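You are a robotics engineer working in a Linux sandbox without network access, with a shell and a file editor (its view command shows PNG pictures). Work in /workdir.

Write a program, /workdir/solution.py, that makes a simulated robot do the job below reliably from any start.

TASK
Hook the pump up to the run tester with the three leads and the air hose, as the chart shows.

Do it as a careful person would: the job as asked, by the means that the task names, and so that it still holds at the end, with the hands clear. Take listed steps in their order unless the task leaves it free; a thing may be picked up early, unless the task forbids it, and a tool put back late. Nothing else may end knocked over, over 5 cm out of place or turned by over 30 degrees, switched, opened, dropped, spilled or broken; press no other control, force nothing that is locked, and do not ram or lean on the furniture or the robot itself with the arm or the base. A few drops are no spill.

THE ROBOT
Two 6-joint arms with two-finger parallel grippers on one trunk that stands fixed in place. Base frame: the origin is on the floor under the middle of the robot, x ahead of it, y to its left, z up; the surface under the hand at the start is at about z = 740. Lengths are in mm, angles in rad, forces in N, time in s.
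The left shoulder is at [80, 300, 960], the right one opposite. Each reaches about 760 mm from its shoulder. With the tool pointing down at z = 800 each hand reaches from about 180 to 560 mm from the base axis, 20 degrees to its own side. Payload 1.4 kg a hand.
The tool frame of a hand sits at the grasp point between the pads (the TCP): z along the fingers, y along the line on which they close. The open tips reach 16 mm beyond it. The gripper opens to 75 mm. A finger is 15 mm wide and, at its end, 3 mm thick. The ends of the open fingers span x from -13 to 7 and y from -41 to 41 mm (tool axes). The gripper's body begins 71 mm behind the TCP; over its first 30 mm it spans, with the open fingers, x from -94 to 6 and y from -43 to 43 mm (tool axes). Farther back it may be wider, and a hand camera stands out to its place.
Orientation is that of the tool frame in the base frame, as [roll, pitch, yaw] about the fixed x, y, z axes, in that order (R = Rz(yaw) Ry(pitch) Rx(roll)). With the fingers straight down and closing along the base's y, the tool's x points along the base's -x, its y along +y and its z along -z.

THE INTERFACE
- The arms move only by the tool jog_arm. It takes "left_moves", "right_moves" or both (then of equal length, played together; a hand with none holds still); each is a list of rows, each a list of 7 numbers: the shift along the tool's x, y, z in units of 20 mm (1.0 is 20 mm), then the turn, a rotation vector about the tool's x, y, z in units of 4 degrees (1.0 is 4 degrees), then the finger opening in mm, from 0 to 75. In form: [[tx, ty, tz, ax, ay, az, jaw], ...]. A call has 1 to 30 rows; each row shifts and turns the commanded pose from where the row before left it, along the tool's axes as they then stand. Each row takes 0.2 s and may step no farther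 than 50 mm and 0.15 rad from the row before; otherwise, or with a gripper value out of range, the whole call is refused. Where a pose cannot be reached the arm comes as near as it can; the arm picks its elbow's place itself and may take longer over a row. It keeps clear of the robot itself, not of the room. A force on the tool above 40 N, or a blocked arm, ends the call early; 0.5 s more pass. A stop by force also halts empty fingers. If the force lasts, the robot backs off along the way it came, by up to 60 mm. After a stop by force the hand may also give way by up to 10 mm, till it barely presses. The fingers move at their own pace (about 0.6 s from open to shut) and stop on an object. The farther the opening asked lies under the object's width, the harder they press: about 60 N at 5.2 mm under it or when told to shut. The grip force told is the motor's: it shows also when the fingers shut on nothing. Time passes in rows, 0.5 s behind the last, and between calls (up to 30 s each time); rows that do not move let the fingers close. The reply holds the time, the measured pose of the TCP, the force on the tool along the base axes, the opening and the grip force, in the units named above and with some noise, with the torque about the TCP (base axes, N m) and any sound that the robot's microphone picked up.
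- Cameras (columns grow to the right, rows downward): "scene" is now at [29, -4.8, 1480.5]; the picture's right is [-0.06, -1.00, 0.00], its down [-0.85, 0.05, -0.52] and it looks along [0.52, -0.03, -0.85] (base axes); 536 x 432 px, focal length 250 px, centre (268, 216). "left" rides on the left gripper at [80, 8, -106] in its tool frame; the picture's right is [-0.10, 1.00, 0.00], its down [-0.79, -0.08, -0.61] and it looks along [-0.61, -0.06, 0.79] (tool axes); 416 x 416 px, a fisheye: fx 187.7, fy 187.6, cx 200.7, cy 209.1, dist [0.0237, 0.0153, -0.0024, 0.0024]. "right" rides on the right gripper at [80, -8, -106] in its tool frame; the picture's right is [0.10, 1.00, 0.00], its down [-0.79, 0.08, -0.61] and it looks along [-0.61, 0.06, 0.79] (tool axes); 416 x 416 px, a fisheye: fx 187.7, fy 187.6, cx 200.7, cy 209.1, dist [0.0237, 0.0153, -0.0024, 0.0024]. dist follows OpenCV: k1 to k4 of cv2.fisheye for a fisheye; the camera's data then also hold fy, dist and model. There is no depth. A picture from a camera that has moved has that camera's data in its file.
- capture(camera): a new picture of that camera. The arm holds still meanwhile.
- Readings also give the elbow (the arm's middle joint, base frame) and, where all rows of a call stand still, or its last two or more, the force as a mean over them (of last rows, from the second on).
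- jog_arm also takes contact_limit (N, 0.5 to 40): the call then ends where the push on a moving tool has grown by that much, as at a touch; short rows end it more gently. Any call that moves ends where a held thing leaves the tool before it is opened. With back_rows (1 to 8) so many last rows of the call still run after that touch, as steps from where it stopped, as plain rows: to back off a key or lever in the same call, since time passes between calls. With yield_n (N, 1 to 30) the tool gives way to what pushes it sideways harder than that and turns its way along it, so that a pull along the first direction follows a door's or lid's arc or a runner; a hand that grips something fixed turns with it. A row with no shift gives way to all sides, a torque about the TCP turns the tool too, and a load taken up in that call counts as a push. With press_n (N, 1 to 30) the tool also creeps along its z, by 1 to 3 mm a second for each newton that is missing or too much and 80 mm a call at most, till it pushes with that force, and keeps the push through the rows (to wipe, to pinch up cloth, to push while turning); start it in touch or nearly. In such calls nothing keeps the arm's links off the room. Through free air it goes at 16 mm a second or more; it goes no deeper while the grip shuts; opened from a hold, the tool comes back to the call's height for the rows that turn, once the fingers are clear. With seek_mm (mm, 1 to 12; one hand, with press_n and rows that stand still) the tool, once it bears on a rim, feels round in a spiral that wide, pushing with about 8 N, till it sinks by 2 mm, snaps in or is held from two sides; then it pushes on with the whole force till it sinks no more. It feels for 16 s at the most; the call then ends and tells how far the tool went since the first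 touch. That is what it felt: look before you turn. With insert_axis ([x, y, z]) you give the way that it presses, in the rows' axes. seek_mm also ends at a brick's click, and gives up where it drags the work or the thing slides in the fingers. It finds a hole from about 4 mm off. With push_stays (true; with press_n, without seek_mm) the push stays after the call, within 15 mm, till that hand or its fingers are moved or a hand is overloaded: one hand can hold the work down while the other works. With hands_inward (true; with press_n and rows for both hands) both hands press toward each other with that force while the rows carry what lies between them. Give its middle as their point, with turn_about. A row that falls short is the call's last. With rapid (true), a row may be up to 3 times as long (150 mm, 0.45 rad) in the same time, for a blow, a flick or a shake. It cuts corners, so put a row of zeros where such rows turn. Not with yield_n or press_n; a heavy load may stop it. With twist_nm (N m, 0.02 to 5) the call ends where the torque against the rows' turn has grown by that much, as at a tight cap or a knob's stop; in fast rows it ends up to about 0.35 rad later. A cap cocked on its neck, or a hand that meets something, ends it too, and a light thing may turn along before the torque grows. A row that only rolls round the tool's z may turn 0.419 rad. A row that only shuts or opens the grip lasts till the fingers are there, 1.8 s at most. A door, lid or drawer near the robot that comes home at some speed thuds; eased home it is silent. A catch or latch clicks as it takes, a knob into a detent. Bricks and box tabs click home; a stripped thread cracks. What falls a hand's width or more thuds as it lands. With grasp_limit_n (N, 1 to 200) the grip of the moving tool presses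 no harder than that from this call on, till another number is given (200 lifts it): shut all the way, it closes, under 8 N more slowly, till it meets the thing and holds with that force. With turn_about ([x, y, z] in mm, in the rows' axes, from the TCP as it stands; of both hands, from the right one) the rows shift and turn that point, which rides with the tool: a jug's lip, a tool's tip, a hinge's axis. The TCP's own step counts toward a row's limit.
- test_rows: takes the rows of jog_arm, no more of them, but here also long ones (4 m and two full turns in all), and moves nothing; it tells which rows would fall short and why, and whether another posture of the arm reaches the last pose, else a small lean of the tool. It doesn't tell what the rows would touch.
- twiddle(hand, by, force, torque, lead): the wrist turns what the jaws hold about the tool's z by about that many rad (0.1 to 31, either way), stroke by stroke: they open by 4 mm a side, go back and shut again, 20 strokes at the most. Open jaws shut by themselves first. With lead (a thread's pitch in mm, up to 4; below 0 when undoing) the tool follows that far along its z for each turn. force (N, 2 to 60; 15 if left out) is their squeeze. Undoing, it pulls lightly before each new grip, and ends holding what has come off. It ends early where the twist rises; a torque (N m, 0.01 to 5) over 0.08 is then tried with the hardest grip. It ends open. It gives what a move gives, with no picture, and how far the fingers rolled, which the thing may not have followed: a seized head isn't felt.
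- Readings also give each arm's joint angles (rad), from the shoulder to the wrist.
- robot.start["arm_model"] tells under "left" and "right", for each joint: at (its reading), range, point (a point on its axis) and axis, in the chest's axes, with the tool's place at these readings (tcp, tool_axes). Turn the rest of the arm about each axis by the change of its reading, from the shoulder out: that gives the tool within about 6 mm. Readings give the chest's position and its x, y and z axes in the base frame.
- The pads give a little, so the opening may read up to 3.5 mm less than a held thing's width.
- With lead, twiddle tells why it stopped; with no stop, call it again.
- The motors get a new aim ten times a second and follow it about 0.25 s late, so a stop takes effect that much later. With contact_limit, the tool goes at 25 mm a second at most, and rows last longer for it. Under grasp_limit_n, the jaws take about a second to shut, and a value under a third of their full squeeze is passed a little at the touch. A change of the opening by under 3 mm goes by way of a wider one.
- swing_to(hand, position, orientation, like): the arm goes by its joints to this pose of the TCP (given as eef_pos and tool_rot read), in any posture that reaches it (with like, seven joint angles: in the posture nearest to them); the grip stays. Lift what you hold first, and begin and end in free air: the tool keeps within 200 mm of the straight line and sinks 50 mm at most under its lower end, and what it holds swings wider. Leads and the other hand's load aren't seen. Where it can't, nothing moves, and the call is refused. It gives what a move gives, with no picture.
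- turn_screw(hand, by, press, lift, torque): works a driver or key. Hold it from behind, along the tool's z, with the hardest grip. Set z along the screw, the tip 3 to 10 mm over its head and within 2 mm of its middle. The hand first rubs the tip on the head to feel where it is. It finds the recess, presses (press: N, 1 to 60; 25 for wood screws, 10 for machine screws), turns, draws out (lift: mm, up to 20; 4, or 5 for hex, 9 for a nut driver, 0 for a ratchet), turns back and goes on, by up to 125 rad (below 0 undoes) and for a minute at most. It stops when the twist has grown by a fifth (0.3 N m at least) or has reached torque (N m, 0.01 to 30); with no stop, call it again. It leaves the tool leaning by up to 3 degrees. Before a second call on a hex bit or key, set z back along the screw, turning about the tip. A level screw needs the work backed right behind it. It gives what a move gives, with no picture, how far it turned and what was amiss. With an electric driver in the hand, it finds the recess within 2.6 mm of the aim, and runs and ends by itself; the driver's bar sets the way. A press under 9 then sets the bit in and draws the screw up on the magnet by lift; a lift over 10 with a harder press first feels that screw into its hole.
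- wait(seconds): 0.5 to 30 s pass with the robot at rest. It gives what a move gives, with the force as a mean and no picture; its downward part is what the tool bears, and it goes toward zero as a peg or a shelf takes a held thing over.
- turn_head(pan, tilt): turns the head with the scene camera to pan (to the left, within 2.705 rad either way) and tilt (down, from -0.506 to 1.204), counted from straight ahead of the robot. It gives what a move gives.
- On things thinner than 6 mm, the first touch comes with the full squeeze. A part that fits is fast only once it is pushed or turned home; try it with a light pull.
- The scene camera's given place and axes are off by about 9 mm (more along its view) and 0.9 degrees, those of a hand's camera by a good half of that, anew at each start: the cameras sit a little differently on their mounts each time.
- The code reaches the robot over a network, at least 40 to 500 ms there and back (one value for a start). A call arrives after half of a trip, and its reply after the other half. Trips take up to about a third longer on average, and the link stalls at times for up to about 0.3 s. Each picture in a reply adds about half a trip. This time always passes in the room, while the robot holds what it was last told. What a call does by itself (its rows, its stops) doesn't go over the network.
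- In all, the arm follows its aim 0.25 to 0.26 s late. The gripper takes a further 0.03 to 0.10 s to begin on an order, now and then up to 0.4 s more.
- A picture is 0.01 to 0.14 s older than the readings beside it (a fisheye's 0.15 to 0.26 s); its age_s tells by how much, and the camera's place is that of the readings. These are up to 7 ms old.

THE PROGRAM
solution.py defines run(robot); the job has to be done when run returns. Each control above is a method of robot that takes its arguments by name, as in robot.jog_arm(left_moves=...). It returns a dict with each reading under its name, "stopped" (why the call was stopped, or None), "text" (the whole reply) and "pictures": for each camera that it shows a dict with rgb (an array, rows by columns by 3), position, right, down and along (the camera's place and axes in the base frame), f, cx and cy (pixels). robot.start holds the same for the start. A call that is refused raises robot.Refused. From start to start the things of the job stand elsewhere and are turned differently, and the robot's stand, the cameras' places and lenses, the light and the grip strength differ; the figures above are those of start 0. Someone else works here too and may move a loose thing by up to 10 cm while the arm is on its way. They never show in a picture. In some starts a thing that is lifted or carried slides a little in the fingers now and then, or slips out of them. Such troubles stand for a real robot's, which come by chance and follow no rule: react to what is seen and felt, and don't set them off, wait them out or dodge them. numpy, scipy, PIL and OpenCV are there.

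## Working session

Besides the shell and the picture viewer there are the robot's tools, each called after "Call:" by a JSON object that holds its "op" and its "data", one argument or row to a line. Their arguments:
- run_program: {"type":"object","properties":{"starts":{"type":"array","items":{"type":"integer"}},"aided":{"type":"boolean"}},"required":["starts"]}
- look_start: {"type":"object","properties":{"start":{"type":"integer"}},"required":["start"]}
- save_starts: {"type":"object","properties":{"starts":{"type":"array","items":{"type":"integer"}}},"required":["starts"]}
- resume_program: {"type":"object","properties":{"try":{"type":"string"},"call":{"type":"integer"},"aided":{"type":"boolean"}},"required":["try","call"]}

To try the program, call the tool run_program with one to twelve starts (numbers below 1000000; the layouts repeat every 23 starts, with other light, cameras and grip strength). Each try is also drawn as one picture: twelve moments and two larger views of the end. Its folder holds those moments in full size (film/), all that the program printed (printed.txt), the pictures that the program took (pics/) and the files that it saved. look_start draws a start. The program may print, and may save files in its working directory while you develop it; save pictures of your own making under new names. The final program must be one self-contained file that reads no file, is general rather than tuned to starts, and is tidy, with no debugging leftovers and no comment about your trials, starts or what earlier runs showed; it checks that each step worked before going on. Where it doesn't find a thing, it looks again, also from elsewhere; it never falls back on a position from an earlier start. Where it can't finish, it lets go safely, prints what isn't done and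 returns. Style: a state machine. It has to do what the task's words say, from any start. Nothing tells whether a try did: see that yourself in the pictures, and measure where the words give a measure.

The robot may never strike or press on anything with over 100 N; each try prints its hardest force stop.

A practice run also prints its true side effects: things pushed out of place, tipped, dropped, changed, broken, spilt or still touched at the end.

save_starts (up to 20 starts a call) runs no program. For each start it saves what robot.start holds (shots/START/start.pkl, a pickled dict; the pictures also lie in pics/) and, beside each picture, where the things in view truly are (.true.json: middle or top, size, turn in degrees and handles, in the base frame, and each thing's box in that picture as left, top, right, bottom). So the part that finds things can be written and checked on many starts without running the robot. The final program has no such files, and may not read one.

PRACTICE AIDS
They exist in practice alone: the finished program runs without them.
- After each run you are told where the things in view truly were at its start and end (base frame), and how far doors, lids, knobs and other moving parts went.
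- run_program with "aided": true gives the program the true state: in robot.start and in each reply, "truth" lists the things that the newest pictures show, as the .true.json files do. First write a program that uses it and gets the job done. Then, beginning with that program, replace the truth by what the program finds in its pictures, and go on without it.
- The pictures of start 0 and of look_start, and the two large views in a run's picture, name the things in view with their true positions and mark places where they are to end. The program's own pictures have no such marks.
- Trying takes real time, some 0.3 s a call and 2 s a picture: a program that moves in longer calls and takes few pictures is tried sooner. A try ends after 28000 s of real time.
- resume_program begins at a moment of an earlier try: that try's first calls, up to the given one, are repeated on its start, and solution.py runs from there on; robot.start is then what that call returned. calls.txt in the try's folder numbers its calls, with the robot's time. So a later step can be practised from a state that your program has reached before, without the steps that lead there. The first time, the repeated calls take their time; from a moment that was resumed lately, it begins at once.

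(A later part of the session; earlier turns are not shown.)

```bash
cd /workdir; cat src/g_job.py
```

```text
# ------------------------------------------------------------------ the job

class Job:
    """The state machine.  Each state is a method that returns the next one."""
    TABLE_AREA = (130, -700), (720, 700)
    # Try by try: across and up from the socket's middle, and how far the plug is taken to dip in the fingers.
    AIMS = (0, 1, 0), (0, 2.5, 0), (0, 1, 6), (0, 1, 12), (0, 1, 18), (1.5, 2, 0), (-1.5, 2, 0), (0, 0, -6)
    APRON = 70  # a plug that lies nearer to a panel may get shut in by those in the sockets above it
    MOST_SETBACKS = 40
    MOST_ROUNDS = 140

    def __init__(self, robot):
        self.robot = robot
        self.panels = make_panels()
        self.arms = [Arm(robot, name) for name in ('left', 'right')]
        self.leads = make_leads(*self.panels)
        self.glances = [(0, 0), (0.2, -0.1), (-0.2, -0.1), (0, -0.25), (0, -0.05)]
        self.scene_fix = np.eye(4)
        self.scene = self.planner = self.aim = self.plan = self.socket = self.hold = None
        self.lead = self.leads[0]
        self.rounds = self.misses = 0
        self.proud, self.reseated = [], []

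    def run(self):
        ways_out = {self.draw_back: self.find_panels, self.find_panels: self.find_panels,
                    self.calibrate: self.find_panels, self.give_up: None,
                    self.enter: self.withdraw, self.push: self.withdraw,
                    self.bring: self.set_aside, self.measure: self.set_aside, self.withdraw: self.set_aside,
                    self.lift: self.put_down, self.lay_down: self.put_down, self.set_aside: self.put_down,
                    self.get_clear: self.survey}
        state = self.draw_back
        while state:
            try:
                state = state()
            except (Setback, self.robot.Refused) as trouble:
                print(f'{state.__name__}: {trouble}')
                self.lead.setbacks += 1
                state = ways_out.get(state, self.get_clear)

    # what the states share

    def solids(self):
        plugs = [(lead.socket(panel), [(-38, 0, -8, 8, -8, 8)]) for lead in self.leads for panel in lead.plugged]
        return [ROBOT, *((panel.pose, panel.solids) for panel in self.panels if panel.pose is not None), *plugs]

    def park(self, *arms):
        for arm in arms or self.arms:
            if distance(arm.pose, arm.parking) > 40:
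                arm.travel(arm.parking, self.solids(), 30, 45)

    def park_other(self, arm):
        self.park(self.arms[arm is self.arms[0]])

    def look_over(self):
        view = View(self.robot.capture(camera='scene')['pictures']['scene'])
        view.pose = self.scene_fix @ view.pose
        return view

    def go_to_any(self, arm, poses, costs, margin):
        """Go to the cheapest of these poses that the arm reaches in the clear; tells whether it got there."""
        poses = np.array(poses)
        angles, room = arm.solve(poses)
        able = np.flatnonzero((room > 0.08) & (lowest(poses, arm.jaw) > 30))
        able = able[arm.clearance(angles[able], arm.jaw, self.solids()) > margin]
        if not len(able):
            return False
        costs = np.array(costs, float) + 6 * np.abs(angles - arm.angles).max(1)
        try:
            arm.travel(poses[able[costs[able].argmin()]], self.solids(), margin)
        except Setback as trouble:
            print(f'{arm.name} hand: {trouble}')
            return False
        return True

    def move_to_first(self, arm, goals, margin, step=15):
        """Go straight to the first of these poses that the arm reaches in the clear, if there is one."""
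        able = np.isfinite(strain(arm, np.array(goals), arm.opening, self.solids(), margin, (0,)))
        if able.any():
            arm.move(goals[able.argmax()], step)

    def face_panel(self, arm, panel, yaw, lean, roll, slope, margin=25, nearest=160):
        """Bring the camera as near to a panel as the hand allows, from one direction."""
        ranges = range(nearest, nearest + 180, 15)
        axes = turn(z=yaw) @ hand(lean, roll)
        eyes = [panel.pose @ shift(*panel.middle) @ turn(z=yaw) @ turn(y=slope) @ shift(-back) for back in ranges]
        return self.go_to_any(arm, [shift(*eye[:3, 3] - carry(axes, EYE)) @ axes for eye in eyes], ranges, margin)

    def sight_panel(self, arm, panel, search):
        """Measure a panel with the hand's camera and refit the calibration."""
        view, guess = arm.look(), panel.pose
        if search:
            about = shift(*panel.middle)
            guess = panel.search(view, [guess @ about @ shift(x) @ turn(x=roll) @ inv(about)
                                        for x in range(-30, 31, 15) for roll in (-5, 0, 5)], 60, 45)[1]
        found, match = panel.align(view, guess, (2, 1, 0.5))
        if match > 0.85:
            arm.sightings.append((panel, arm.angles, inv(view.pose) @ found))
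            refit(self.arms, self.panels)

    def sight_fingers(self, arm):
        """Find the camera's seat from how the fingertips show against bare mat."""
        places = [(x, arm.side * y) for x in range(260, 420, 30) for y in range(0, 460, 30)]
        space = self.scene.space()
        for _ in range(4):
            patches = np.array([[(x + 25, y + aside) for aside in (-50, 0, 50)] for x, y in places], float)
            costs = -np.minimum(self.scene.at(space, patches).min(1), 70)
            arm.jaw = 70.0
            self.go_to_any(arm, [shift(*place, TABLE + 65) @ hand() for place in places], costs, 45)
            arm.tips = []
            for opening in (70, 45, 22):
                arm.grip(opening)
                arm.sight_tips()
            refit(self.arms, self.panels)
            if (np.linalg.norm(arm.tip_errors(), axis=1) < 1.1).sum() >= 5:
                return
            places = [place for place in places if np.linalg.norm(place - arm.pose[:2, 3]) > 50]

    def look_down(self, arm, place, heights=(180, 215, 260), facing=None):
        """The table about a place as the hand's camera sees it from above, or None if it cannot."""
        self.park_other(arm)
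        ways = np.array(list(product(range(-150, 181, 30), (0, -15, 15, 30), heights, (0, 13, 24))), float)
        yaws, leans, heights, slants = ways.T
        backs = heights * np.tan(np.radians(leans + slants))
        poses = np.array([shift(*place, TABLE) @ turn(z=yaw) @ shift(*[-back, 0, height] - carry(hand(lean), EYE))
                          @ hand(lean) for yaw, lean, back, height in zip(yaws, leans, backs, heights)])
        around = [[*place, TABLE + 7]] + 14 * np.array([[1, 0, 0], [-1, 0, 0], [0, 1, 0], [0, -1, 0]])
        hidden = shaded(carry(poses, [EYE]), around, self.solids()[1:]).mean(1)
        costs = 0.15 * heights + 50 * np.abs(backs) / heights + 0.1 * np.abs(leans) + 200 * hidden
        if facing is not None:
            costs += 6 * (1 - np.cos(np.radians(yaws - facing)))
        if not self.go_to_any(arm, poses, costs, 18):
            return None
        ground = Ground(arm.look(), np.subtract(place, 300), np.add(place, 300), self.leads, self.solids()[1:])
        arm.balance = ground.balance
        return ground

    def look_closely(self, arm, plug):
        """The arm that got a view of a plug, the given one if it can, and that view."""
        for arm in sorted(self.arms, key=lambda other: other is not arm):
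            ground = self.look_down(arm, (plug @ shift(-12))[:2, 3], facing=heading(plug))
            if ground:
                return arm, ground
        self.lead.phantoms.append(plug)
        raise Setback(f'no view of the {self.lead.name}')

    def aim_at(self, plugs, ground):
        """Settle the plug to look at closely, and the arm that looks.  One that lies against a panel goes first."""
        plugs = sorted((plug for plug in plugs if self.gap(plug) < self.APRON), key=self.gap)[:1] or plugs
        plans = [(self.planner.choose(self.lead, plug, self.arms, ground), plug) for plug in plugs]
        plan, plug = min(plans, key=lambda pair: pair[0].cost if pair[0] else np.inf)
        self.aim = plan.arm if plan else self.arms[int(plug[1, 3] < 0)], plug

    def gap(self, plug):
        """The distance of a plug's middle from the pump or the tester."""
        return min(np.linalg.norm(np.clip(local, box[:, 0], box[:, 1]) - local) for panel in self.panels
                   for local in [(inv(panel.pose) @ plug @ shift(-12))[:3, 3]]
                   for box in np.reshape(panel.solids, (-1, 3, 2)))

    def delay(self, lead, plugs):
        """Leads near the panels go first; those that are hemmed in or gave trouble go later."""
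        hemmed = sum(self.scene.crowding(plug, 2 * lead.radius, 2 * lead.radius + 11, (-30, -6)) for plug in plugs)
        gap = min((self.gap(plug) for plug in plugs), default=400)
        return (gap - 450 * (gap < self.APRON) + 100 * hemmed + 60 * lead.setbacks
                - 200 * len(lead.plugged) - 100 * (lead is self.lead and self.rounds > 1))

    def held(self):
        """The pose of the plug in the fingers."""
        return self.plan.arm.pose @ inv(self.hold)

    def bear(self, shoulder, force=0):
        """Aim the held plug at a place in the socket's frame and push it inward; tells of an early stop.

        A hard push slants downward, along the fingers, which spares the soft wrist.
        """
        pose = self.socket @ shift(*shoulder)
        push = pose[:3, :3] @ [force, 0, min(0, 10 - force)]
        return self.plan.arm.press(pose @ self.hold, push, carry(pose, [PIN / 2, 0, 0]))

    def shoulder(self):
        """Where the held plug's shoulder is in the socket's frame."""
        return (inv(self.socket) @ self.held())[:3, 3]

    # the states

    def draw_back(self):
        for arm in self.arms:
            arm.move(shift(-90, 0, max(0, 930 - arm.pose[2, 3])) @ arm.pose @ turn(y=-10), 35)
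        return self.find_panels

    def find_panels(self):
        """Find the pump and the tester with the scene camera; each time anew, the head looks another way."""
        if not self.glances:
            return self.give_up
        glance = self.glances.pop(0)
        self.park()
        if any(glance):
            pan, tilt = np.add(self.robot.start['head pan, tilt'], glance).tolist()
            self.robot.turn_head(pan=pan, tilt=tilt)
        view = self.look_over()
        found = [panel.search(view, [shift(x, 0, TABLE + panel.height) for x in range(340, 720, 5)], 600, 0)
                 for panel in self.panels]
        if min(score for score, _ in found) < 0.6:
            raise Setback('the pump and the tester are not both in sight')
        for panel, (_, pose) in zip(self.panels, found):
            panel.pose = pose
        for arm in self.arms:
            arm.sightings.clear()
        self.scene = Ground(view, *self.TABLE_AREA, self.leads, self.solids()[1:])
        return self.calibrate

    def calibrate(self):
        """Each hand looks at its fingertips, at its own panel from many sides, and at the other one."""
        first_seen = np.mean([panel.pose[:2, 3] for panel in self.panels], 0)
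        for arm, (own, other) in zip(self.arms, (self.panels, self.panels[::-1])):
            self.sight_fingers(arm)
            arm.jaw = 75.0
            for direction in ((0, 47, 0, 25), (30, 50, 20, 22), (-25, 42, 20, 32), (-30, 50, -20, 22),
                              (25, 42, -20, 32), (0, 66, 0, 10), (0, 30, 0, 42)):
                unsure = len(arm.sightings) < 2
                if self.face_panel(arm, own, *direction, 50 if unsure else 25):
                    self.sight_panel(arm, own, unsure)
            if len(arm.sightings) < 3:
                raise Setback(f'the {arm.name} hand does not see its panel')
            for yaw in (-10, -35):
                if self.face_panel(arm, other, yaw * arm.side, 47, 0, 25, 50):
                    self.sight_panel(arm, other, True)
            self.park(arm)
        self.scene_fix = shift(*np.mean([panel.pose[:2, 3] for panel in self.panels], 0) - first_seen)
        self.planner = Planner(self.arms, self.leads, self.solids())
        return self.survey

    def survey(self):
        """Look over the table and settle which plug to take next."""
        self.plan = None
        self.rounds += 1
        if self.rounds > self.MOST_ROUNDS:
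            return self.give_up
        self.park()
        if any('pop' in arm.sounds for arm in self.arms) or not any(lead.wanting for lead in self.leads):
            return self.verify
        hopeful = [lead for lead in self.leads if lead.wanting and lead.setbacks < self.MOST_SETBACKS]
        if not hopeful:
            return self.give_up
        refit(self.arms, self.panels)
        self.planner.solids = self.solids()
        self.planner.scene = self.scene = Ground(self.look_over(), *self.TABLE_AREA, self.leads, self.solids()[1:])
        plugs = {lead: self.scene.loose_plugs(lead) for lead in hopeful}
        self.lead = min(hopeful, key=lambda lead: self.delay(lead, plugs[lead]))
        if not plugs[self.lead]:
            return self.search
        self.aim_at(plugs[self.lead], self.scene)
        return self.inspect

    def search(self):
        """Look for the lead's plugs with the hands' cameras, from several places."""
        for arm in self.arms:
            for x, y in ((380, 40), (430, 280), (400, 500)):
                ground = self.look_down(arm, (x, y * arm.side), (240, 280, 320))
                plugs = ground and ground.loose_plugs(self.lead)
                if plugs:
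                    self.aim_at(plugs, ground)
                    return self.inspect
        return self.fish

    def fish(self):
        """With no plug to be seen, draw the lead out by its cable where a plug may be hidden."""
        lead = self.lead
        strands = sorted(self.scene.strands(lead), key=lambda pose: np.hypot(pose[0, 3] - 390, pose[1, 3] / 3))
        ends = [*lead.phantoms, *strands[-1:]]
        if not ends:
            raise Setback(f'the {lead.name} is not in sight')
        end = ends[self.rounds % len(ends)]
        arm, ground = self.look_closely(self.arms[int(end[1, 3] < 0)], end)
        self.plan = cheapest(self.planner.pulling(lead, end, [arm], ground, 0))
        if not self.plan:
            raise Setback(f'no way to grasp the {lead.name}')
        return self.pick

    def inspect(self):
        """Measure the plug from close by and plan the grasp anew."""
        lead, (arm, plug), asked = self.lead, self.aim, []
        for _ in range(4):
            asked.append(arm)
            arm, ground = self.look_closely(arm, plug)
            found = [(distance(pose @ shift(-12), plug @ shift(-12)), score, pose) for score, pose in ground.plugs(lead)]
            found = [(strayed, score, pose) for strayed, score, pose in found if score > (0.6 if strayed > 30 else 0.5)]
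            if not found:
                break
            strayed, _, plug = min(found, key=lambda fit: fit[0] - 500 * fit[1] + self.planner.penalty(fit[2]) / 2)
            if strayed > 40:
                asked.clear()
                continue
            plan = self.planner.choose(lead, plug, self.arms, ground)
            if not plan:
                lead.phantoms += [self.aim[1], plug]
                raise Setback(f'no way to grasp the {lead.name}')
            own = plan if plan.arm is arm else self.planner.choose(lead, plug, [arm], ground)
            self.plan = own if own and own.cost < plan.cost + 15 else plan
            if self.plan.arm in (arm, *asked):
                return self.pick
            arm = plan.arm
        lead.phantoms += [self.aim[1], plug]
        raise Setback(f'no plug of the {lead.name} lies here')

    def pick(self):
        """Set the fingertips on the table beside the handle and shut them."""
        plan, arm = self.plan, self.plan.arm
        self.planner.failures.append((plan.kind, plan.handle))
        goal = plan.handle @ plan.grasp
        self.park_other(arm)
        arm.jaw = plan.opening
        arm.travel(shift(z=45) @ goal, self.solids())
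        arm.settle(shift(z=17) @ goal, np.array([0, 0, -15]), (1.6, 1.6, 4), 3)
        if arm.touch_down(goal) > 7:
            raise Setback('the fingers came down on something')
        arm.press(arm.pose, [0, 0, -4], carry(arm.pose, [0, 0, 16]))
        touch, height = arm.angles, (arm.pose - goal)[2, 3]
        arm.grip(0)
        if not plan.width - 4.5 < arm.opening < plan.width + 0.3:
            raise Setback(f'the fingers shut to {arm.opening} mm')
        if -10 < height < 5:
            arm.touches.append(touch)
        if plan.kind == 'plug':
            tool = inv(plan.handle) @ arm.pose
            grasp = grasp_for(plan.width, 0, np.degrees(np.arctan2(tool[0, 2], -tool[2, 2])))
            plan.grasp = shift(tool[0, 3] - grasp[0, 3]) @ grasp
        self.lead.phantoms.clear()
        return self.lift

    def lift(self):
        """Lift what is held; a plug goes backward first, so that its pin hooks no cable.

        A loose lead is drawn away from the panels before it is turned round, lest its cable be laid over them.
        """
        plan, arm = self.plan, self.plan.arm
        if plan.kind != 'pull':
            self.move_to_first(arm, [shift(*-25 * plan.handle[:3, 0]) @ shift(z=8) @ arm.pose], 8, 8)
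        arm.move(shift(z=25 if plan.kind == 'pull' else 45) @ arm.pose)
        if plan.kind == 'move' and not self.lead.plugged and plan.handle[:3, 0] @ plan.target[:3, 0] < 0.3:
            backs = np.linspace(max(0, 200 - self.gap(plan.handle)), 0, 5)
            self.move_to_first(arm, [shift(-back, 0, 20) @ arm.pose for back in backs], 15)
        return self.bring if plan.kind == 'plug' else self.lay_down

    def lay_down(self):
        """Carry what is held to the target; a plug comes in pin first, so that its cable trails."""
        plan, arm = self.plan, self.plan.arm
        goal = plan.target @ plan.grasp
        if plan.kind == 'pull':
            arm.travel(shift(z=25) @ goal, self.solids(), step=18, height=25)
        else:
            arm.travel(plan.target @ RUN_UP @ plan.grasp, self.solids(), step=22)
        arm.move(shift(z=10) @ goal)
        arm.touch_down(goal)
        return self.get_clear

    def bring(self):
        plan = self.plan
        self.socket, self.hold, self.misses = self.lead.socket(plan.panel), plan.grasp, 0
        plan.arm.travel(self.socket @ shift(-PIN - 35, 0, 35) @ self.hold, self.solids(), step=22)
        return self.measure

    def measure(self):
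        """Hold the plug before its socket, and measure both in one picture."""
        lead, plan, arm, panel = self.lead, self.plan, self.plan.arm, self.plan.panel
        self.hold = inv(dip(self.AIMS[self.misses][2])) @ plan.grasp
        for _ in range(2):
            arm.approach(self.socket @ shift(-PIN - 12) @ self.hold, 12 * self.socket[:3, 0])
            view = arm.look()
            seat = seat_of(view, arm.balance, lead, self.held())
            if seat is None:
                raise Setback('the plug does not show between the fingers')
            seats = np.array([seat, seat @ dip(-rotvec(seat)[1])] if self.misses < 2 else [seat])
            able = np.isfinite(strain(arm, self.socket @ inv(seats) @ self.hold, 13, self.solids()[:3], 2, (0,)))
            if not able.any():
                raise Setback('the plug sits too far askew')
            seat = seats[able.argmax()]
            self.hold = inv(seat) @ self.hold
            if abs(rotvec(seat)[1]) < 3:
                break
        guesses = panel.pose, panel.search(view, [panel.pose], 12, 12)[1]
        found, match = max((panel.align(view, guess, (2, 1, 0.5), 30) for guess in guesses), key=lambda fit: fit[1])
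        place = carry(found, [0, -panel.sockets[lead.labels[panel]], 0])
        error = place + arm.stretch * (place - view.pose[:3, 3]) - lead.socket(panel)[:3, 3]
        if match > 0.7 and np.linalg.norm(error) < 15:
            self.socket = shift(*error) @ lead.socket(panel)
        return self.enter

    def enter(self):
        """Slide the pin into the socket's mouth, and feel whether it is held there."""
        arm, aim = self.plan.arm, self.AIMS[self.misses][:2]
        arm.sounds = [sound for sound in arm.sounds if sound == 'pop']
        arm.settle(self.socket @ shift(-PIN - 9, *aim) @ self.hold, 12 * self.socket[:3, 0], (3, 0.8, 1.3), 3)
        goal = (-3, *aim)
        for force in (0, 5, 9):
            self.bear(goal, force)
            depth, across, up = self.shoulder()
            if not arm.latched and (abs(across) > 5 or not -7 < up < 7):
                return self.withdraw
            goal = depth + 2, across, up
        return self.push if arm.latched or depth > -9 else self.withdraw

    def push(self):
        """Push harder and harder, till the plug snaps home, and ease off; hardest only with the pin well in."""
        arm, (_, across, up) = self.plan.arm, self.shoulder()
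        snapped = self.plan.panel in self.lead.plugged
        for force in (8, 15) if snapped else (12, 15, 18, 22):
            depth, _, height = self.shoulder()
            astray = height < up - 4 or (force > 15 and depth < -2.3)
            if arm.latched or astray or self.bear((depth + 2, across, up), force):
                break
        self.bear((self.shoulder()[0] - 5, across / 2, up / 2))
        if snapped or arm.latched:
            return self.release
        depth, _, up = self.shoulder()
        return self.regrip if depth > 1.5 and up > -3.5 and self.misses + 1 < len(self.AIMS) else self.withdraw

    def regrip(self):
        """Take a fresh hold of a plug that sticks in its socket, so that the fingertips stay off the panel."""
        plan, arm = self.plan, self.plan.arm
        self.misses += 1
        arm.grip(plan.width + 9)
        plan.grasp = self.hold = grasp_for(plan.width, 0, LEAN)
        arm.move(self.socket @ shift(-7) @ self.hold, 5)
        arm.grip(0)
        if arm.opening < plan.width - 4.5:
            raise Setback('the plug is not between the fingers')
        return self.push

    def withdraw(self):
        """Back out along the socket's axis, for another try if one is left."""
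        arm = self.plan.arm
        self.lead.plugged.discard(self.plan.panel)
        arm.follow(arm.straight(shift(*-(PIN + 12 + self.shoulder()[0]) * self.socket[:3, 0]) @ arm.pose, 6))
        self.misses += 1
        if self.misses == len(self.AIMS):
            self.planner.reach[arm, self.lead, self.plan.panel] += 25
            raise Setback('the plug does not go home')
        return self.measure

    def release(self):
        self.lead.plugged.add(self.plan.panel)
        self.planner.failures = [entry for entry in self.planner.failures if entry[1] is not self.plan.handle]
        self.plan.arm.grip(self.plan.width + 6)
        self.plan.arm.move(shift(-14, 0, 50) @ self.plan.arm.pose)
        return self.survey

    def set_aside(self):
        """Choose a good spot for a plug that has to be taken up afresh."""
        plan = self.plan
        if plan.arm.opening < 2:
            return self.get_clear
        costs = self.planner.spots(self.lead, self.held())
        cost, plan.target = self.planner.landing(plan.arm, plan.grasp, shift(z=plan.width / 2) @ SPOTS, costs, RUN_UP)
        return self.lay_down if np.isfinite(cost) else self.put_down

    def put_down(self):
        """Lower what is held where it is, or a little farther from the panels."""
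        arm = self.plan.arm
        if arm.opening > 0.8:
            down = shift(z=-lowest(arm.pose, 0)) @ arm.pose
            goals = np.array([shift(-back, 0, 0) @ down for back in range(0, 130, 20)])
            goal = goals[np.isfinite(strain(arm, goals, 22, self.solids(), 8)).argmax()]
            arm.move(shift((goal - down)[0, 3]) @ arm.pose)
            arm.move(shift(z=15) @ goal)
            arm.touch_down(goal)
        return self.get_clear

    def get_clear(self):
        """Let go and lift the hands."""
        for arm in self.arms:
            if distance(arm.pose, arm.parking) > 40:
                if arm.jaw == 0:
                    arm.grip(max(arm.opening + 16, 22))
                arm.rise(50)
        return self.survey

    def verify(self):
        """See that each plug still sits in its socket, and as deep as its neighbours."""
        self.proud = []
        for arm, panel in zip(self.arms, self.panels):
            arm.jaw, arm.sounds = 75.0, []
            if self.face_panel(arm, panel, 0, 20, 0, 48, nearest=250):
                view = arm.look()
                gaps = {lead: gap_of(view, arm.balance, lead, lead.socket(panel))
                        for lead in self.leads if panel in lead.plugged}
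                for lead, gap in gaps.items():
                    if gap is None:
                        print(f'verify: the {lead.name} has come out of {lead.labels[panel]}')
                        lead.plugged.remove(panel)
                    elif gap > np.percentile([other for other in gaps.values() if other is not None], 25) + 1.7:
                        self.proud.append((lead, panel))
            self.park(arm)
        self.proud = [plug for plug in self.proud if plug not in self.reseated]
        if any(lead.wanting for lead in self.leads):
            return self.survey
        if self.proud:
            return self.reseat
        print('All eight plugs are home.')
        return None

    def reseat(self):
        """Go to a plug that a tug on its cable has drawn out a little, to press it home again."""
        self.reseated.append(self.proud[0])
        self.lead, panel = self.proud[0]
        arm = min(self.arms, key=lambda arm: self.planner.reach[arm, self.lead, panel])
        width, self.socket, self.misses = 2 * self.lead.radius, self.lead.socket(panel), 0
        self.plan = Plan('plug', 0, arm, self.socket, width, grasp_for(width, 0, LEAN), width + 9, panel)
        goal = self.socket @ shift(-7) @ self.plan.grasp
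        arm.jaw = self.plan.opening
        arm.travel(shift(-14, 0, 55) @ goal, self.solids())
        arm.settle(shift(z=20) @ goal, np.array([0, 0, -15]), (2.5, 1.5, 4), 3)
        return self.regrip

    def give_up(self):
        for lead in self.leads:
            for panel in lead.wanting:
                print(f'Not done: the {lead.name} is not in {lead.labels[panel]}.')
        self.park()
```

```bash
cd /workdir; cat src/a_head.py src/b_geom.py src/c_panel.py
```

```text
"""Hook a pump up to a run tester with three leads and an air hose.

Poses are 4 x 4 matrices in the base frame (mm).  A plug's frame lies at its
shoulder, a socket's at its mouth; both have x along the way in and z up.
"""
import base64
import re
from dataclasses import dataclass, field
from itertools import product

import cv2
import numpy as np
from scipy.optimize import least_squares
from scipy.spatial.transform import Rotation

TABLE = 740.0


# ---------------------------------------------------------------- geometry

def shift(x=0.0, y=0.0, z=0.0):
    pose = np.eye(4)
    pose[:3, 3] = x, y, z
    return pose


def turn(x=0.0, y=0.0, z=0.0):
    """The pose that turns by this rotation vector, in degrees."""
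    pose = np.eye(4)
    pose[:3, :3] = Rotation.from_rotvec([x, y, z], degrees=True).as_matrix()
    return pose


def rotvec(pose):
    return Rotation.from_matrix(pose[..., :3, :3]).as_rotvec(degrees=True)


def inv(pose):
    return np.linalg.inv(pose)


def carry(pose, points):
    return np.asarray(points, float) @ np.swapaxes(pose[..., :3, :3], -1, -2) + (
        pose[..., None, :3, 3] if pose.ndim > 2 else pose[:3, 3])


def from_axes(axes, place):
    left, _, right = np.linalg.svd(np.array(axes, float).T)
    pose = shift(*place)
    pose[:3, :3] = left @ right
    return pose


def heading(pose):
    return np.degrees(np.arctan2(pose[1, 0], pose[0, 0]))


def distance(a, b):
    return np.linalg.norm(a[:3, 3] - b[:3, 3])


def hand(lean=0.0, roll=0.0):
    """Tool axes for fingers that lean toward x, rolled about x, camera behind."""
    return turn(x=roll) @ turn(y=-lean) @ np.diag([-1.0, 1.0, -1.0, 1.0])


def line(a, b, step, least=0):
    """Poses on the straight way from a (left out) to b, at most step apart."""
    spin = rotvec(inv(a) @ b)
    count = int(max(distance(a, b) / step, np.linalg.norm(spin) / 6, least)) + 1
    return np.array([shift(*(b - a)[:3, 3] * part) @ a @ turn(*spin * part)
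                     for part in np.arange(1, count + 1) / count])


def apart(poses, pose):
    """The distance of each pose from another one, seen from above."""
    return np.linalg.norm(poses[..., :2, 3] - pose[:2, 3], axis=-1)


def shaded(eyes, points, solids):
    """Whether a solid stands in each line of sight.  Solids are (frame, boxes)."""
    hit = False
    for frame, boxes in solids:
        start = carry(inv(frame), eyes)[..., None]
        ray = carry(inv(frame), points)[..., None] - start + 1e-9
        for box in np.reshape(boxes, (-1, 3, 2)):
            ends = (box - start) / ray
            hit = hit | (np.maximum(ends.min(-1).max(-1), 0) < np.minimum(ends.max(-1).min(-1), 1))
    return hit


class Chain:
    """Kinematics of one arm, for many postures at once."""
    JOINTS = [0, 1, 3, 4, 5, 6]
    GIVE = np.array([0, 4e-5, 3e-5, 0, 0, 0])  # rad for each mm of the hand's lever
    USUAL_LEVERS = np.array([0, 330, 200, 0, 0, 0])

    def __init__(self, model, chest):
        self.zero, self.limits, point, axis = (
            np.array(model[key], float)[self.JOINTS] for key in ('at', 'range', 'point', 'axis'))
        self.limits[2, 0] = 0.35  # a straighter elbow does not follow its orders
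        self.point = point + chest
        self.axis = axis / np.linalg.norm(axis, axis=1, keepdims=True)
        self.skew = np.cross(np.eye(3), self.axis[:, None])
        self.tool = from_axes(model['tool_axes'], np.add(model['tcp'], chest))

    def links(self, angles):
        """Tool poses, and a point on each joint's axis and that axis."""
        change = (np.atleast_2d(angles) - self.zero)[..., None, None]
        steps = np.tile(np.eye(4), (len(change), 6, 1, 1))
        steps[..., :3, :3] += np.sin(change) * self.skew + (1 - np.cos(change)) * (self.skew @ self.skew)
        steps[..., :3, 3] = self.point - (steps[..., :3, :3] @ self.point[..., None])[..., 0]
        for joint in range(1, 6):
            steps[:, joint] = steps[:, joint - 1] @ steps[:, joint]
        points = (steps[..., :3, :3] @ self.point[..., None])[..., 0] + steps[..., :3, 3]
        axes = (steps[..., :3, :3] @ self.axis[..., None])[..., 0]
        return steps[:, 5] @ self.tool, points, axes

    def forward(self, angles):
        poses = self.links(angles)[0]
        return poses if np.ndim(angles) > 1 else poses[0]

    def sag(self, angles):
        """How much more than usual the arm's weight bends shoulder and elbow, unnoticed by the motors."""
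        poses, points, axes = self.links(angles)
        levers = np.cross(carry(poses, [[-15, 0, -90]]) - points, axes)[..., 2]
        return (self.GIVE * (levers - self.USUAL_LEVERS)).reshape(np.shape(angles))

    def solve(self, poses, seed=None):
        """Joint angles for each pose, and whether they reach it."""
        wrist = carry(poses, [[0, 0, -166]])[:, 0] - self.point[0]
        angles = np.tile([0.0, 0.6, 1.4, 0.5, 1.57, 0.0], (len(poses), 1))
        angles[:, 0] = np.arctan2(wrist[:, 1], wrist[:, 0]) * self.axis[0, 2]
        if seed is not None:
            angles[:] = seed
        miss = np.full(len(poses), np.inf)
        busy = np.arange(len(poses))
        for _ in range(30):
            tool, points, axes = self.links(angles[busy])
            goal = poses[busy]
            error = np.hstack([goal[:, :3, 3] - tool[:, :3, 3],
                               150 * np.radians(rotvec(goal[:, :3, :3] @ tool[:, :3, :3].transpose(0, 2, 1)))])
            miss[busy] = np.linalg.norm(error, axis=1)
            slope = np.concatenate([np.cross(axes, tool[:, None, :3, 3] - points), 150 * axes], 2)
            step = np.linalg.solve(slope @ slope.transpose(0, 2, 1) + 10 * np.eye(6), slope @ error[..., None])[..., 0]
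            step /= np.maximum(1, np.abs(step).max(1, keepdims=True) / 0.5)
            angles[busy] = np.clip(angles[busy] + step, self.limits[:, 0] - 0.15, self.limits[:, 1] + 0.15)
            busy = busy[miss[busy] > 0.02]
            if not len(busy):
                break
        return angles, miss < 0.5

    def room(self, angles):
        """How far the joint nearest to its stop is from it."""
        return np.minimum(angles - self.limits[:, 0], self.limits[:, 1] - angles).min(-1)


# ------------------------------------------------------------------ cameras

class View:
    """A picture with its lens and the camera's pose."""

    def __init__(self, picture):
        self.rgb = picture['rgb'].astype(np.float32)
        self.pose = from_axes([picture[key] for key in ('right', 'down', 'along')], picture['position'])
        self.focal = np.array([picture['f'], picture.get('fy', picture['f'])])
        self.centre = np.array([picture['cx'], picture['cy']])
        self.fisheye = picture.get('dist')
        self.free = np.ones(self.rgb.shape[:2], np.float32)

    def image_of(self, local):
        """Pixels of points given in the camera's axes."""
        if self.fisheye is None:
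            return self.centre + self.focal * local[..., :2] / np.maximum(local[..., 2:], 1)
        radius = np.linalg.norm(local[..., :2], axis=-1, keepdims=True) + 1e-9
        angle = np.arctan2(radius, local[..., 2:])
        bent = angle * np.polyval([*self.fisheye[::-1], 1], angle ** 2)
        return self.centre + self.focal * local[..., :2] * bent / radius

    def pixels(self, points):
        return self.image_of(carry(inv(self.pose), points))

    def sample(self, image, points, blend=cv2.INTER_LINEAR):
        """What an image of this view shows at a 2D array of points."""
        return cv2.remap(image, self.pixels(points).astype(np.float32), None, blend)

    def pixel_size(self, point):
        return np.linalg.norm(point - self.pose[:3, 3]) / self.focal[0]


def blur(image, sigma):
    return cv2.GaussianBlur(image, (0, 0), sigma) if sigma > 0.2 else image


def gray(rgb):
    return rgb @ np.array([0.3, 0.59, 0.11], np.float32)


# ------------------------------------------------------------------- panels

class Panel:
    """A front panel.  Its frame is that of its leftmost socket."""

    def __init__(self, face, left, top, sockets, height, solids):
        picture = cv2.imdecode(np.frombuffer(base64.b64decode(face), np.uint8), cv2.IMREAD_COLOR)
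        self.rgb = picture[..., ::-1].astype(np.float32)
        self.left, self.top, self.sockets, self.height, self.solids = left, top, sockets, height, solids
        self.points = self.grid(1)
        self.middle = self.points.mean((0, 1))
        self.pose = None

    def grid(self, step, wide=0, high=0):
        rows, columns = self.rgb.shape[:2]
        z, y = np.meshgrid(self.top - np.arange(-high, rows + high, step),
                           self.left - np.arange(-wide, columns + wide, step), indexing='ij')
        return np.stack([np.zeros_like(y), y, z], -1).astype(float)

    def search(self, view, guesses, wide, high):
        """The best match within wide and high of any guessed pose, and its score."""
        size = view.pixel_size(guesses[len(guesses) // 2][:3, 3])
        step = max(2, int(size))
        face = blur(self.rgb, 0.8 * size)[::step, ::step]
        points = self.grid(step, wide, high)
        best = -1, None
        for guess in guesses:
            scores = cv2.matchTemplate(view.sample(view.rgb, carry(guess, points)), face, cv2.TM_CCOEFF_NORMED)
            _, score, _, (column, row) = cv2.minMaxLoc(scores)
            if score > best[0]:
                best = score, guess @ shift(0, wide - column * step, high - row * step)
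        return best

    def align(self, view, pose, blurs, trust=0.0):
        """Fit the face to the picture; trust holds its turn near the given one."""
        start = pose
        for sigma in blurs:
            image = blur(gray(view.rgb), sigma)
            size = view.pixel_size(carry(pose, self.middle))
            face = blur(gray(self.rgb), np.sqrt(max(0, (sigma ** 2 + 0.4) * size ** 2 - 0.4)))
            down, across = np.gradient(face)
            ridge = cv2.Laplacian(blur(face, 0.8), -1)
            weights = np.ones_like(face)
            for _ in range(12):
                world = carry(pose, self.points)
                seen = view.sample(view.free, world) > 0.99
                if seen.mean() < 0.15:
                    return pose, 0.0
                points, value, weight = self.points[seen], face[seen], weights[seen]
                found = view.sample(image, world, cv2.INTER_CUBIC)[seen]
                plane = np.column_stack([np.ones(len(points)), points[:, 1:] / 100])
                light = np.column_stack([plane * value[:, None], plane, ridge[seen]])
                for _ in range(2):
                    gains = np.linalg.lstsq(light * weight[:, None], found * weight, rcond=None)[0]
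                    error = found - light @ gains
                    spread = 2.2 * np.median(np.abs(error)) + 0.12 * abs(gains[0]) * value.std() + 0.1
                    weight = 1 / (1 + (error / spread) ** 2)
                weights[seen] = weight
                sight = points - (inv(pose) @ view.pose)[:3, 3]
                slope = np.column_stack([np.zeros(len(points)), across[seen], down[seen]])
                slope[:, 0] = -(slope * sight).sum(1) / sight[:, 0]
                slope *= (plane @ gains[:3])[:, None]
                system = np.hstack([slope, np.radians(np.cross(points, slope)), light]) * (weight / spread)[:, None]
                hold = trust * np.eye(3, system.shape[1], 3)
                step = np.linalg.lstsq(np.vstack([system, hold]),
                                       np.r_[error * weight / spread, trust * rotvec(inv(pose) @ start)], rcond=None)[0]
                pose = pose @ shift(*step[:3]) @ turn(*step[3:6])
                if np.abs(step[:6]).max() < 0.02:
                    break
        covariance = np.cov(found, value, aweights=weight)
        match = covariance[0, 1] / np.sqrt(covariance[0, 0] * covariance[1, 1] + 1e-9)
        return pose, match


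def make_panels():
    """Solids are boxes in the panel's frame: x from, to, y from, to, z from, to."""
    pump = Panel(PUMP_FACE, 18, 33, {'U1': 0, 'U2': 28, 'Z2': 56, 'OUT': 88}, 60,
                 [(0, 120, -110, 20, -60, 36), (-10, 125, -162, 62, -60, -46), (8, 120, -160, 52, -60, 170)])
    tester = Panel(TESTER_FACE, 32, 84, {'START': 0, 'LINE': 36, 'NEUTRAL': 72, 'FLOW': 120}, 62,
                   [(0, 190, -158, 36, -62, 90), (15, 110, 30, 60, -62, 0)])
    return pump, tester
```

```bash
cd /workdir; cat src/d_plugs.py
```

```text
# -------------------------------------------------------------------- leads

PIN = 14.0
MAT = np.array([65, 120, 115], np.float32)
MAT_HUE = np.array([-0.478, -0.043], np.float32)


@dataclass(eq=False)
class Lead:
    """A lead or hose: its hue beside the mat's, its plugs' outline and its two sockets."""
    name: str
    hue: tuple
    outline: tuple
    labels: dict
    plugged: set = field(default_factory=set)
    phantoms: list = field(default_factory=list)
    setbacks: int = 0

    @property
    def radius(self):
        return max(self.outline[1])

    @property
    def thickness(self):
        return 2 * self.outline[1][-1]

    @property
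    def wanting(self):
        return [panel for panel in self.labels if panel not in self.plugged]

    def socket(self, panel):
        return panel.pose @ shift(y=-panel.sockets[self.labels[panel]])

    def tint(self, hues, spread=0.17):
        """From 0 to 1: how much of this lead's colour each pixel holds."""
        ratio = (hues[..., 0] + 1j * hues[..., 1]) / complex(*self.hue)
        share = np.clip(1.5 * ratio.real - 0.25, 0, 1) * np.clip(2.2 - np.abs(np.angle(ratio)) / spread, 0, 1)
        return share.astype(np.float32)


def make_leads(pump, tester):
    """The chart.  An outline is the radius at distances behind the shoulder."""
    banana = (0, 24, 28, 36, 38), (6.5, 6.5, 3, 3, 2)
    coupling = (0, 4, 5, 17, 18, 24, 27, 36), (6.5, 6.5, 8, 8, 6.5, 6.5, 4, 3.5)
    return [Lead('red lead', (1.35, 0.07), banana, {pump: 'U1', tester: 'LINE'}),
            Lead('blue lead', (0.19, 0.76), banana, {pump: 'U2', tester: 'NEUTRAL'}),
            Lead('purple lead', (0.68, 0.6), banana, {pump: 'Z2', tester: 'START'}),
            Lead('air hose', (0.41, -0.72), coupling, {pump: 'OUT', tester: 'FLOW'})]


def hues_of(rgb):
    """Each pixel's colour, less its brightness, counted from the mat's."""
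    return (rgb[..., [0, 2]] - rgb[..., 1:2]) / (rgb.mean(-1, keepdims=True) + 15) - MAT_HUE


def corners(box):
    return np.array(list(product(*np.reshape(box, (3, 2)))), float)


def filled(vertices):
    """Points on all the lines between the corners of a convex part."""
    first, second = np.triu_indices(len(vertices), 1)
    part = np.array([0.25, 0.5, 0.75])[:, None, None]
    points = np.vstack([vertices, *(vertices[first] * part + vertices[second] * (1 - part))])
    return points[np.sort(np.unique(np.round(points / 12), axis=0, return_index=True)[1])]


def blot(mask, pixels):
    cv2.fillConvexPoly(mask, cv2.convexHull(pixels.round().astype(np.int32)), 0)


class Ground:
    """A piece of the table as a view shows it, seen from above at 1 px a mm."""

    def __init__(self, view, low, high, leads, solids):
        self.view, self.low = view, np.round(low)
        y, x = np.mgrid[0:int(high[1] - low[1]), 0:int(high[0] - low[0])]
        points = np.stack([x + self.low[0], y + self.low[1], np.full(x.shape, TABLE + 7)], -1)
        rgb = np.maximum(view.sample(view.rgb, points, cv2.INTER_CUBIC), 0)
        self.seen = view.sample(view.free, points) > 0.99
        green = self.seen & (rgb[..., 1] > 1.3 * rgb[..., 0]) & (np.abs(rgb[..., 2] / (rgb[..., 1] + 1) - 0.96) < 0.2)
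        self.balance = MAT / np.median(rgb[green], 0) if green.sum() > 500 else np.ones(3, np.float32)
        rgb *= self.balance
        hues = hues_of(rgb)
        self.tints = {lead: lead.tint(hues) for lead in leads}
        self.cables = np.max(list(self.tints.values()), 0)
        self.thin = {lead: cv2.morphologyEx(tint, cv2.MORPH_TOPHAT, cv2.getStructuringElement(
            cv2.MORPH_ELLIPSE, (int(lead.thickness + 4) | 1,) * 2)) for lead, tint in self.tints.items()}
        self.metal = np.clip((rgb.min(2) - 75) / 50, 0, 1)
        self.things = (blur(np.linalg.norm(hues, axis=2), 1) > 0.17).astype(np.float32)
        hidden = shaded(view.pose[:3, 3], points[::3, ::3], solids)
        self.open = blur(cv2.resize(1 - hidden.astype(np.float32), x.shape[::-1]), 7)
        self.open *= blur(green.astype(np.float32), 12) > 0.1

    def at(self, image, points, beyond=0.0):
        """What a map holds at a 2D array of points."""
        return cv2.remap(image, (points[..., :2] - self.low).astype(np.float32), None, cv2.INTER_LINEAR,
                         borderValue=beyond)

    def space(self, lead=None):
        """The distance from the nearest thing, leaving out a lead."""
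        taken = self.things > 0.5
        if lead:
            taken &= cv2.dilate(self.tints[lead], np.ones((9, 9))) < 0.2
        return cv2.distanceTransform((~taken & self.seen).astype(np.uint8), cv2.DIST_L2, 5)

    def crowding(self, handle, width, opening, span):
        """From 0 to 1: how plainly a cable lies where fingertips that span a handle would come down and close."""
        near = width / 2 + 1.5 + self.view.pixel_size(handle[:3, 3])
        along, across = np.mgrid[span[0] - 2:span[1] + 2, near:max(near + 2, opening / 2 + 4) + 0.1]
        shares = [self.at(self.cables, carry(handle, np.stack([along, side * across, 0 * along], -1))) for side in (1, -1)]
        return np.clip(2 * max(blur(share, 1.5).max() for share in shares) - 0.35, 0, 1)

    def plugs(self, lead):
        """The lead's plugs that lie here, as (score, pose), the best first."""
        smooth = blur(self.tints[lead], 4.5)
        peaks = (smooth == cv2.dilate(smooth, np.ones((15, 15)))) & (smooth > 0.33) & (self.open > 0.25)
        crossed = np.max([thin for other, thin in self.thin.items() if other is not lead], 0)
        found = [self.fit_plug(lead, self.low + [column, row], crossed)
                 for row, column in sorted(np.argwhere(peaks), key=lambda peak: -smooth[tuple(peak)])[:14]]
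        kept = []
        for score, pose in sorted(found, key=lambda plug: -plug[0]):
            if score > 0.45 and all(distance(pose @ shift(-12), other @ shift(-12)) > 11 for _, other in kept):
                kept.append((score, pose))
        return kept

    def loose_plugs(self, lead):
        """The likeliest plugs, as many as the lead has loose, less those that a close look has ruled out."""
        return [pose for score, pose in self.plugs(lead)
                if score > 0.6 and all(distance(pose, phantom) > 25 for phantom in lead.phantoms)][:len(lead.wanting)]

    def fit_plug(self, lead, middle, crossed):
        """The best match of a plug near a place.

        A misfit counts less where a cable plainly crosses, and more where the mat shows through, as in a loop.
        """
        size = self.view.pixel_size(np.r_[middle, TABLE])
        least = self.tints[lead] * self.seen
        most = np.where(self.seen, least - np.float32(max(0, 0.75 - size / 4)) * self.thin[lead], 0.6)
        across, along = np.mgrid[-12:12.1:1.5, -42:16.1:1.5]
        soft = np.hypot(0.55 * size, 0.5) / 1.5
        radius = np.interp(-along, *lead.outline)
        body = blur(np.clip((radius - np.abs(across)) / 1.5 + 0.5, 0, 1) * np.clip(0.5 - along / 1.5, 0, 1), soft).ravel()
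        pin = blur(((np.abs(across) < 2.5) & (along > 1) & (along < PIN)).astype(float), soft).ravel()
        pin = pin / pin.sum() - (along.ravel() > 0) / (along > 0).sum()
        weights = np.where((np.abs(across) > lead.radius + 1) | (along < -36), 0.45, 1 + (along > 2)).ravel()
        local = (along + 12 + 1j * across).ravel()
        place, angle = complex(*middle), 0.0
        for reach, angles in ((5, np.arange(0, 360, 15)), (2.4, np.arange(-9, 10, 3)), (0.8, np.arange(-3, 4))):
            steps = np.linspace(-reach, reach, 5)
            places, angles = (a.ravel() for a in np.meshgrid(place + (steps + 1j * steps[:, None]), angle + angles))
            points = places[:, None] + np.exp(1j * np.radians(angles))[:, None] * local
            points = np.stack([points.real, points.imag], -1)
            misfit = (np.maximum(body - self.at(least, points), 0) ** 2 * (1 - 0.7 * self.at(crossed, points))
                      + np.maximum(self.at(most, points, 0.6) - body, 0) ** 2)
            scores = (0.85 - misfit @ weights / (body ** 2 @ weights)
                      + np.clip(self.at(self.metal, points) @ pin, 0, 0.5) * 0.5)
            best = scores.argmax()
            place, angle = places[best], angles[best]
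        core = points[best:best + 1, body > 0.92]
        cover = self.at(least, core) + 2 * self.at(crossed, core) + self.at(1 - np.float32(self.seen), core)
        hollow = np.maximum(1 - cover / 0.6, 0).mean()
        return (scores[best] - 1.5 * min(hollow, 0.12),
                shift(place.real, place.imag, TABLE + lead.radius) @ turn(z=angle) @ shift(12))

    def trail(self, lead, plug):
        """Points along the cable that leaves a plug, as far as it can be followed."""
        tint, bends = np.minimum(blur(self.tints[lead], 1.2), 0.4), np.arange(-24, 25, 3)
        turns, ahead = np.array([turn(z=bend) for bend in bends]), np.outer(np.arange(4, 25, 3), [-1, 0, 0])
        poses, lost = [plug @ shift(-32)], 0
        while len(poses) < 32 and lost < 3:
            shares = self.at(tint, carry(poses[-1] @ turns, ahead)).mean(1)
            best = (shares - 0.002 * np.abs(bends)).argmax()
            poses.append(poses[-1] @ turns[best] @ shift(-8))
            lost = lost + 1 if shares[best] < 0.08 else 0
        return np.array(poses)

    def strands(self, lead):
        """Handles along the lead's cable: poses like those of a plug lying in its place."""
        tint = blur(self.tints[lead], 1.5) * (self.open > 0.9)
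        down, across = np.gradient(tint)
        double = blur(across ** 2 - down ** 2, 6) + 2j * blur(across * down, 6)
        straight = np.abs(double) > 0.6 * blur(across ** 2 + down ** 2, 6)
        middles = np.argwhere((tint > 0.25) & straight & (tint >= cv2.dilate(tint, np.ones((3, 3))) - 0.03))
        kept = []
        for row, column in sorted(middles, key=lambda middle: -tint[tuple(middle)]):
            if all(np.hypot(row - other[0], column - other[1]) > 22 for other in kept):
                kept.append((row, column))
        return [shift(*self.low + [column, row], TABLE + lead.thickness / 2)
                @ turn(z=np.angle(double[row, column], deg=True) / 2 + 90) @ shift(12) for row, column in kept]


def dip(pitch):
    """The pose that turns a plug pin down about its middle."""
    return shift(-12) @ turn(y=pitch) @ shift(12)


def gap_of(view, balance, lead, socket):
    """How far a plug stands out of a socket, by its front edge as seen from above; None if it is not there."""
    x, y = np.mgrid[-22:14:0.25, -3:4:1.5]
    rgb = view.sample(view.rgb, carry(socket, np.stack([x, y, 0 * x], -1))) * balance
    if lead.tint(hues_of(rgb))[x < -5].mean() < 0.15:
        return None
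    colour = blur((rgb[..., [0, 2]] - rgb[..., 1:2]) @ np.add(lead.hue, MAT_HUE), 4).mean(1)
    edge = x[40 + np.diff(colour[40:]).argmin(), 0]
    return 0.9 * lead.radius - lead.outline[0][np.argmax(lead.outline[1])] - edge


def seat_of(view, balance, lead, plug):
    """How a held plug lies off its expected pose, by its outline from behind; None if it is not there."""
    z, y = np.mgrid[20:-20:-0.25, 15:-15:-0.25]
    rgb = view.sample(view.rgb, carry(plug, np.stack([0 * z - 12, y, z], -1)), cv2.INTER_CUBIC)
    rgb, core = np.maximum(rgb, 0) * balance, np.hypot(y, z + 1) < 6
    if lead.tint(hues_of(rgb), 0.27)[core].mean() < 0.3:  # wide, for the mat tinges its underside
        return None
    colour = np.add(lead.hue, MAT_HUE)
    share = (rgb[..., [0, 2]] - rgb[..., 1:2]) @ colour / (colour @ colour) / (rgb.mean(-1) + 40)
    share = np.clip(share / max(np.percentile(share[core], 30), 0.1), 0, 1).astype(np.float32)
    eye = (inv(plug) @ view.pose)[:3, 3]
    z, y, along = z[24:-24, 12:-12, None], y[24:-24, 12:-12, None], np.arange(0, 30, 2)
    best = -1, None
    for pitch in range(-16, 23, 2):
        sights = carry(dip(pitch), np.outer(along, [-1, 0, 0])) - eye
        scales = (-12 - eye[0]) / sights[:, 0]
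        discs = eye + sights * scales[:, None]
        outline = (np.interp(along, *lead.outline) * scales - np.hypot(y - discs[:, 1], z - discs[:, 2])).max(-1)
        for inside in (outline - 0.4, outline, outline + 0.4):
            edge = inside * np.exp(-inside ** 2)
            edge = np.where(edge > 0, edge / edge[edge > 0].sum(), -edge / edge[edge < 0].sum())
            _, score, _, (_, row) = cv2.minMaxLoc(cv2.matchTemplate(share, edge.astype(np.float32), cv2.TM_CCORR))
            score -= 0.07 * (pitch != 0)
            if score > best[0]:
                best = score, shift(z=6 - row / 4) @ dip(pitch)
    return best[1]
```

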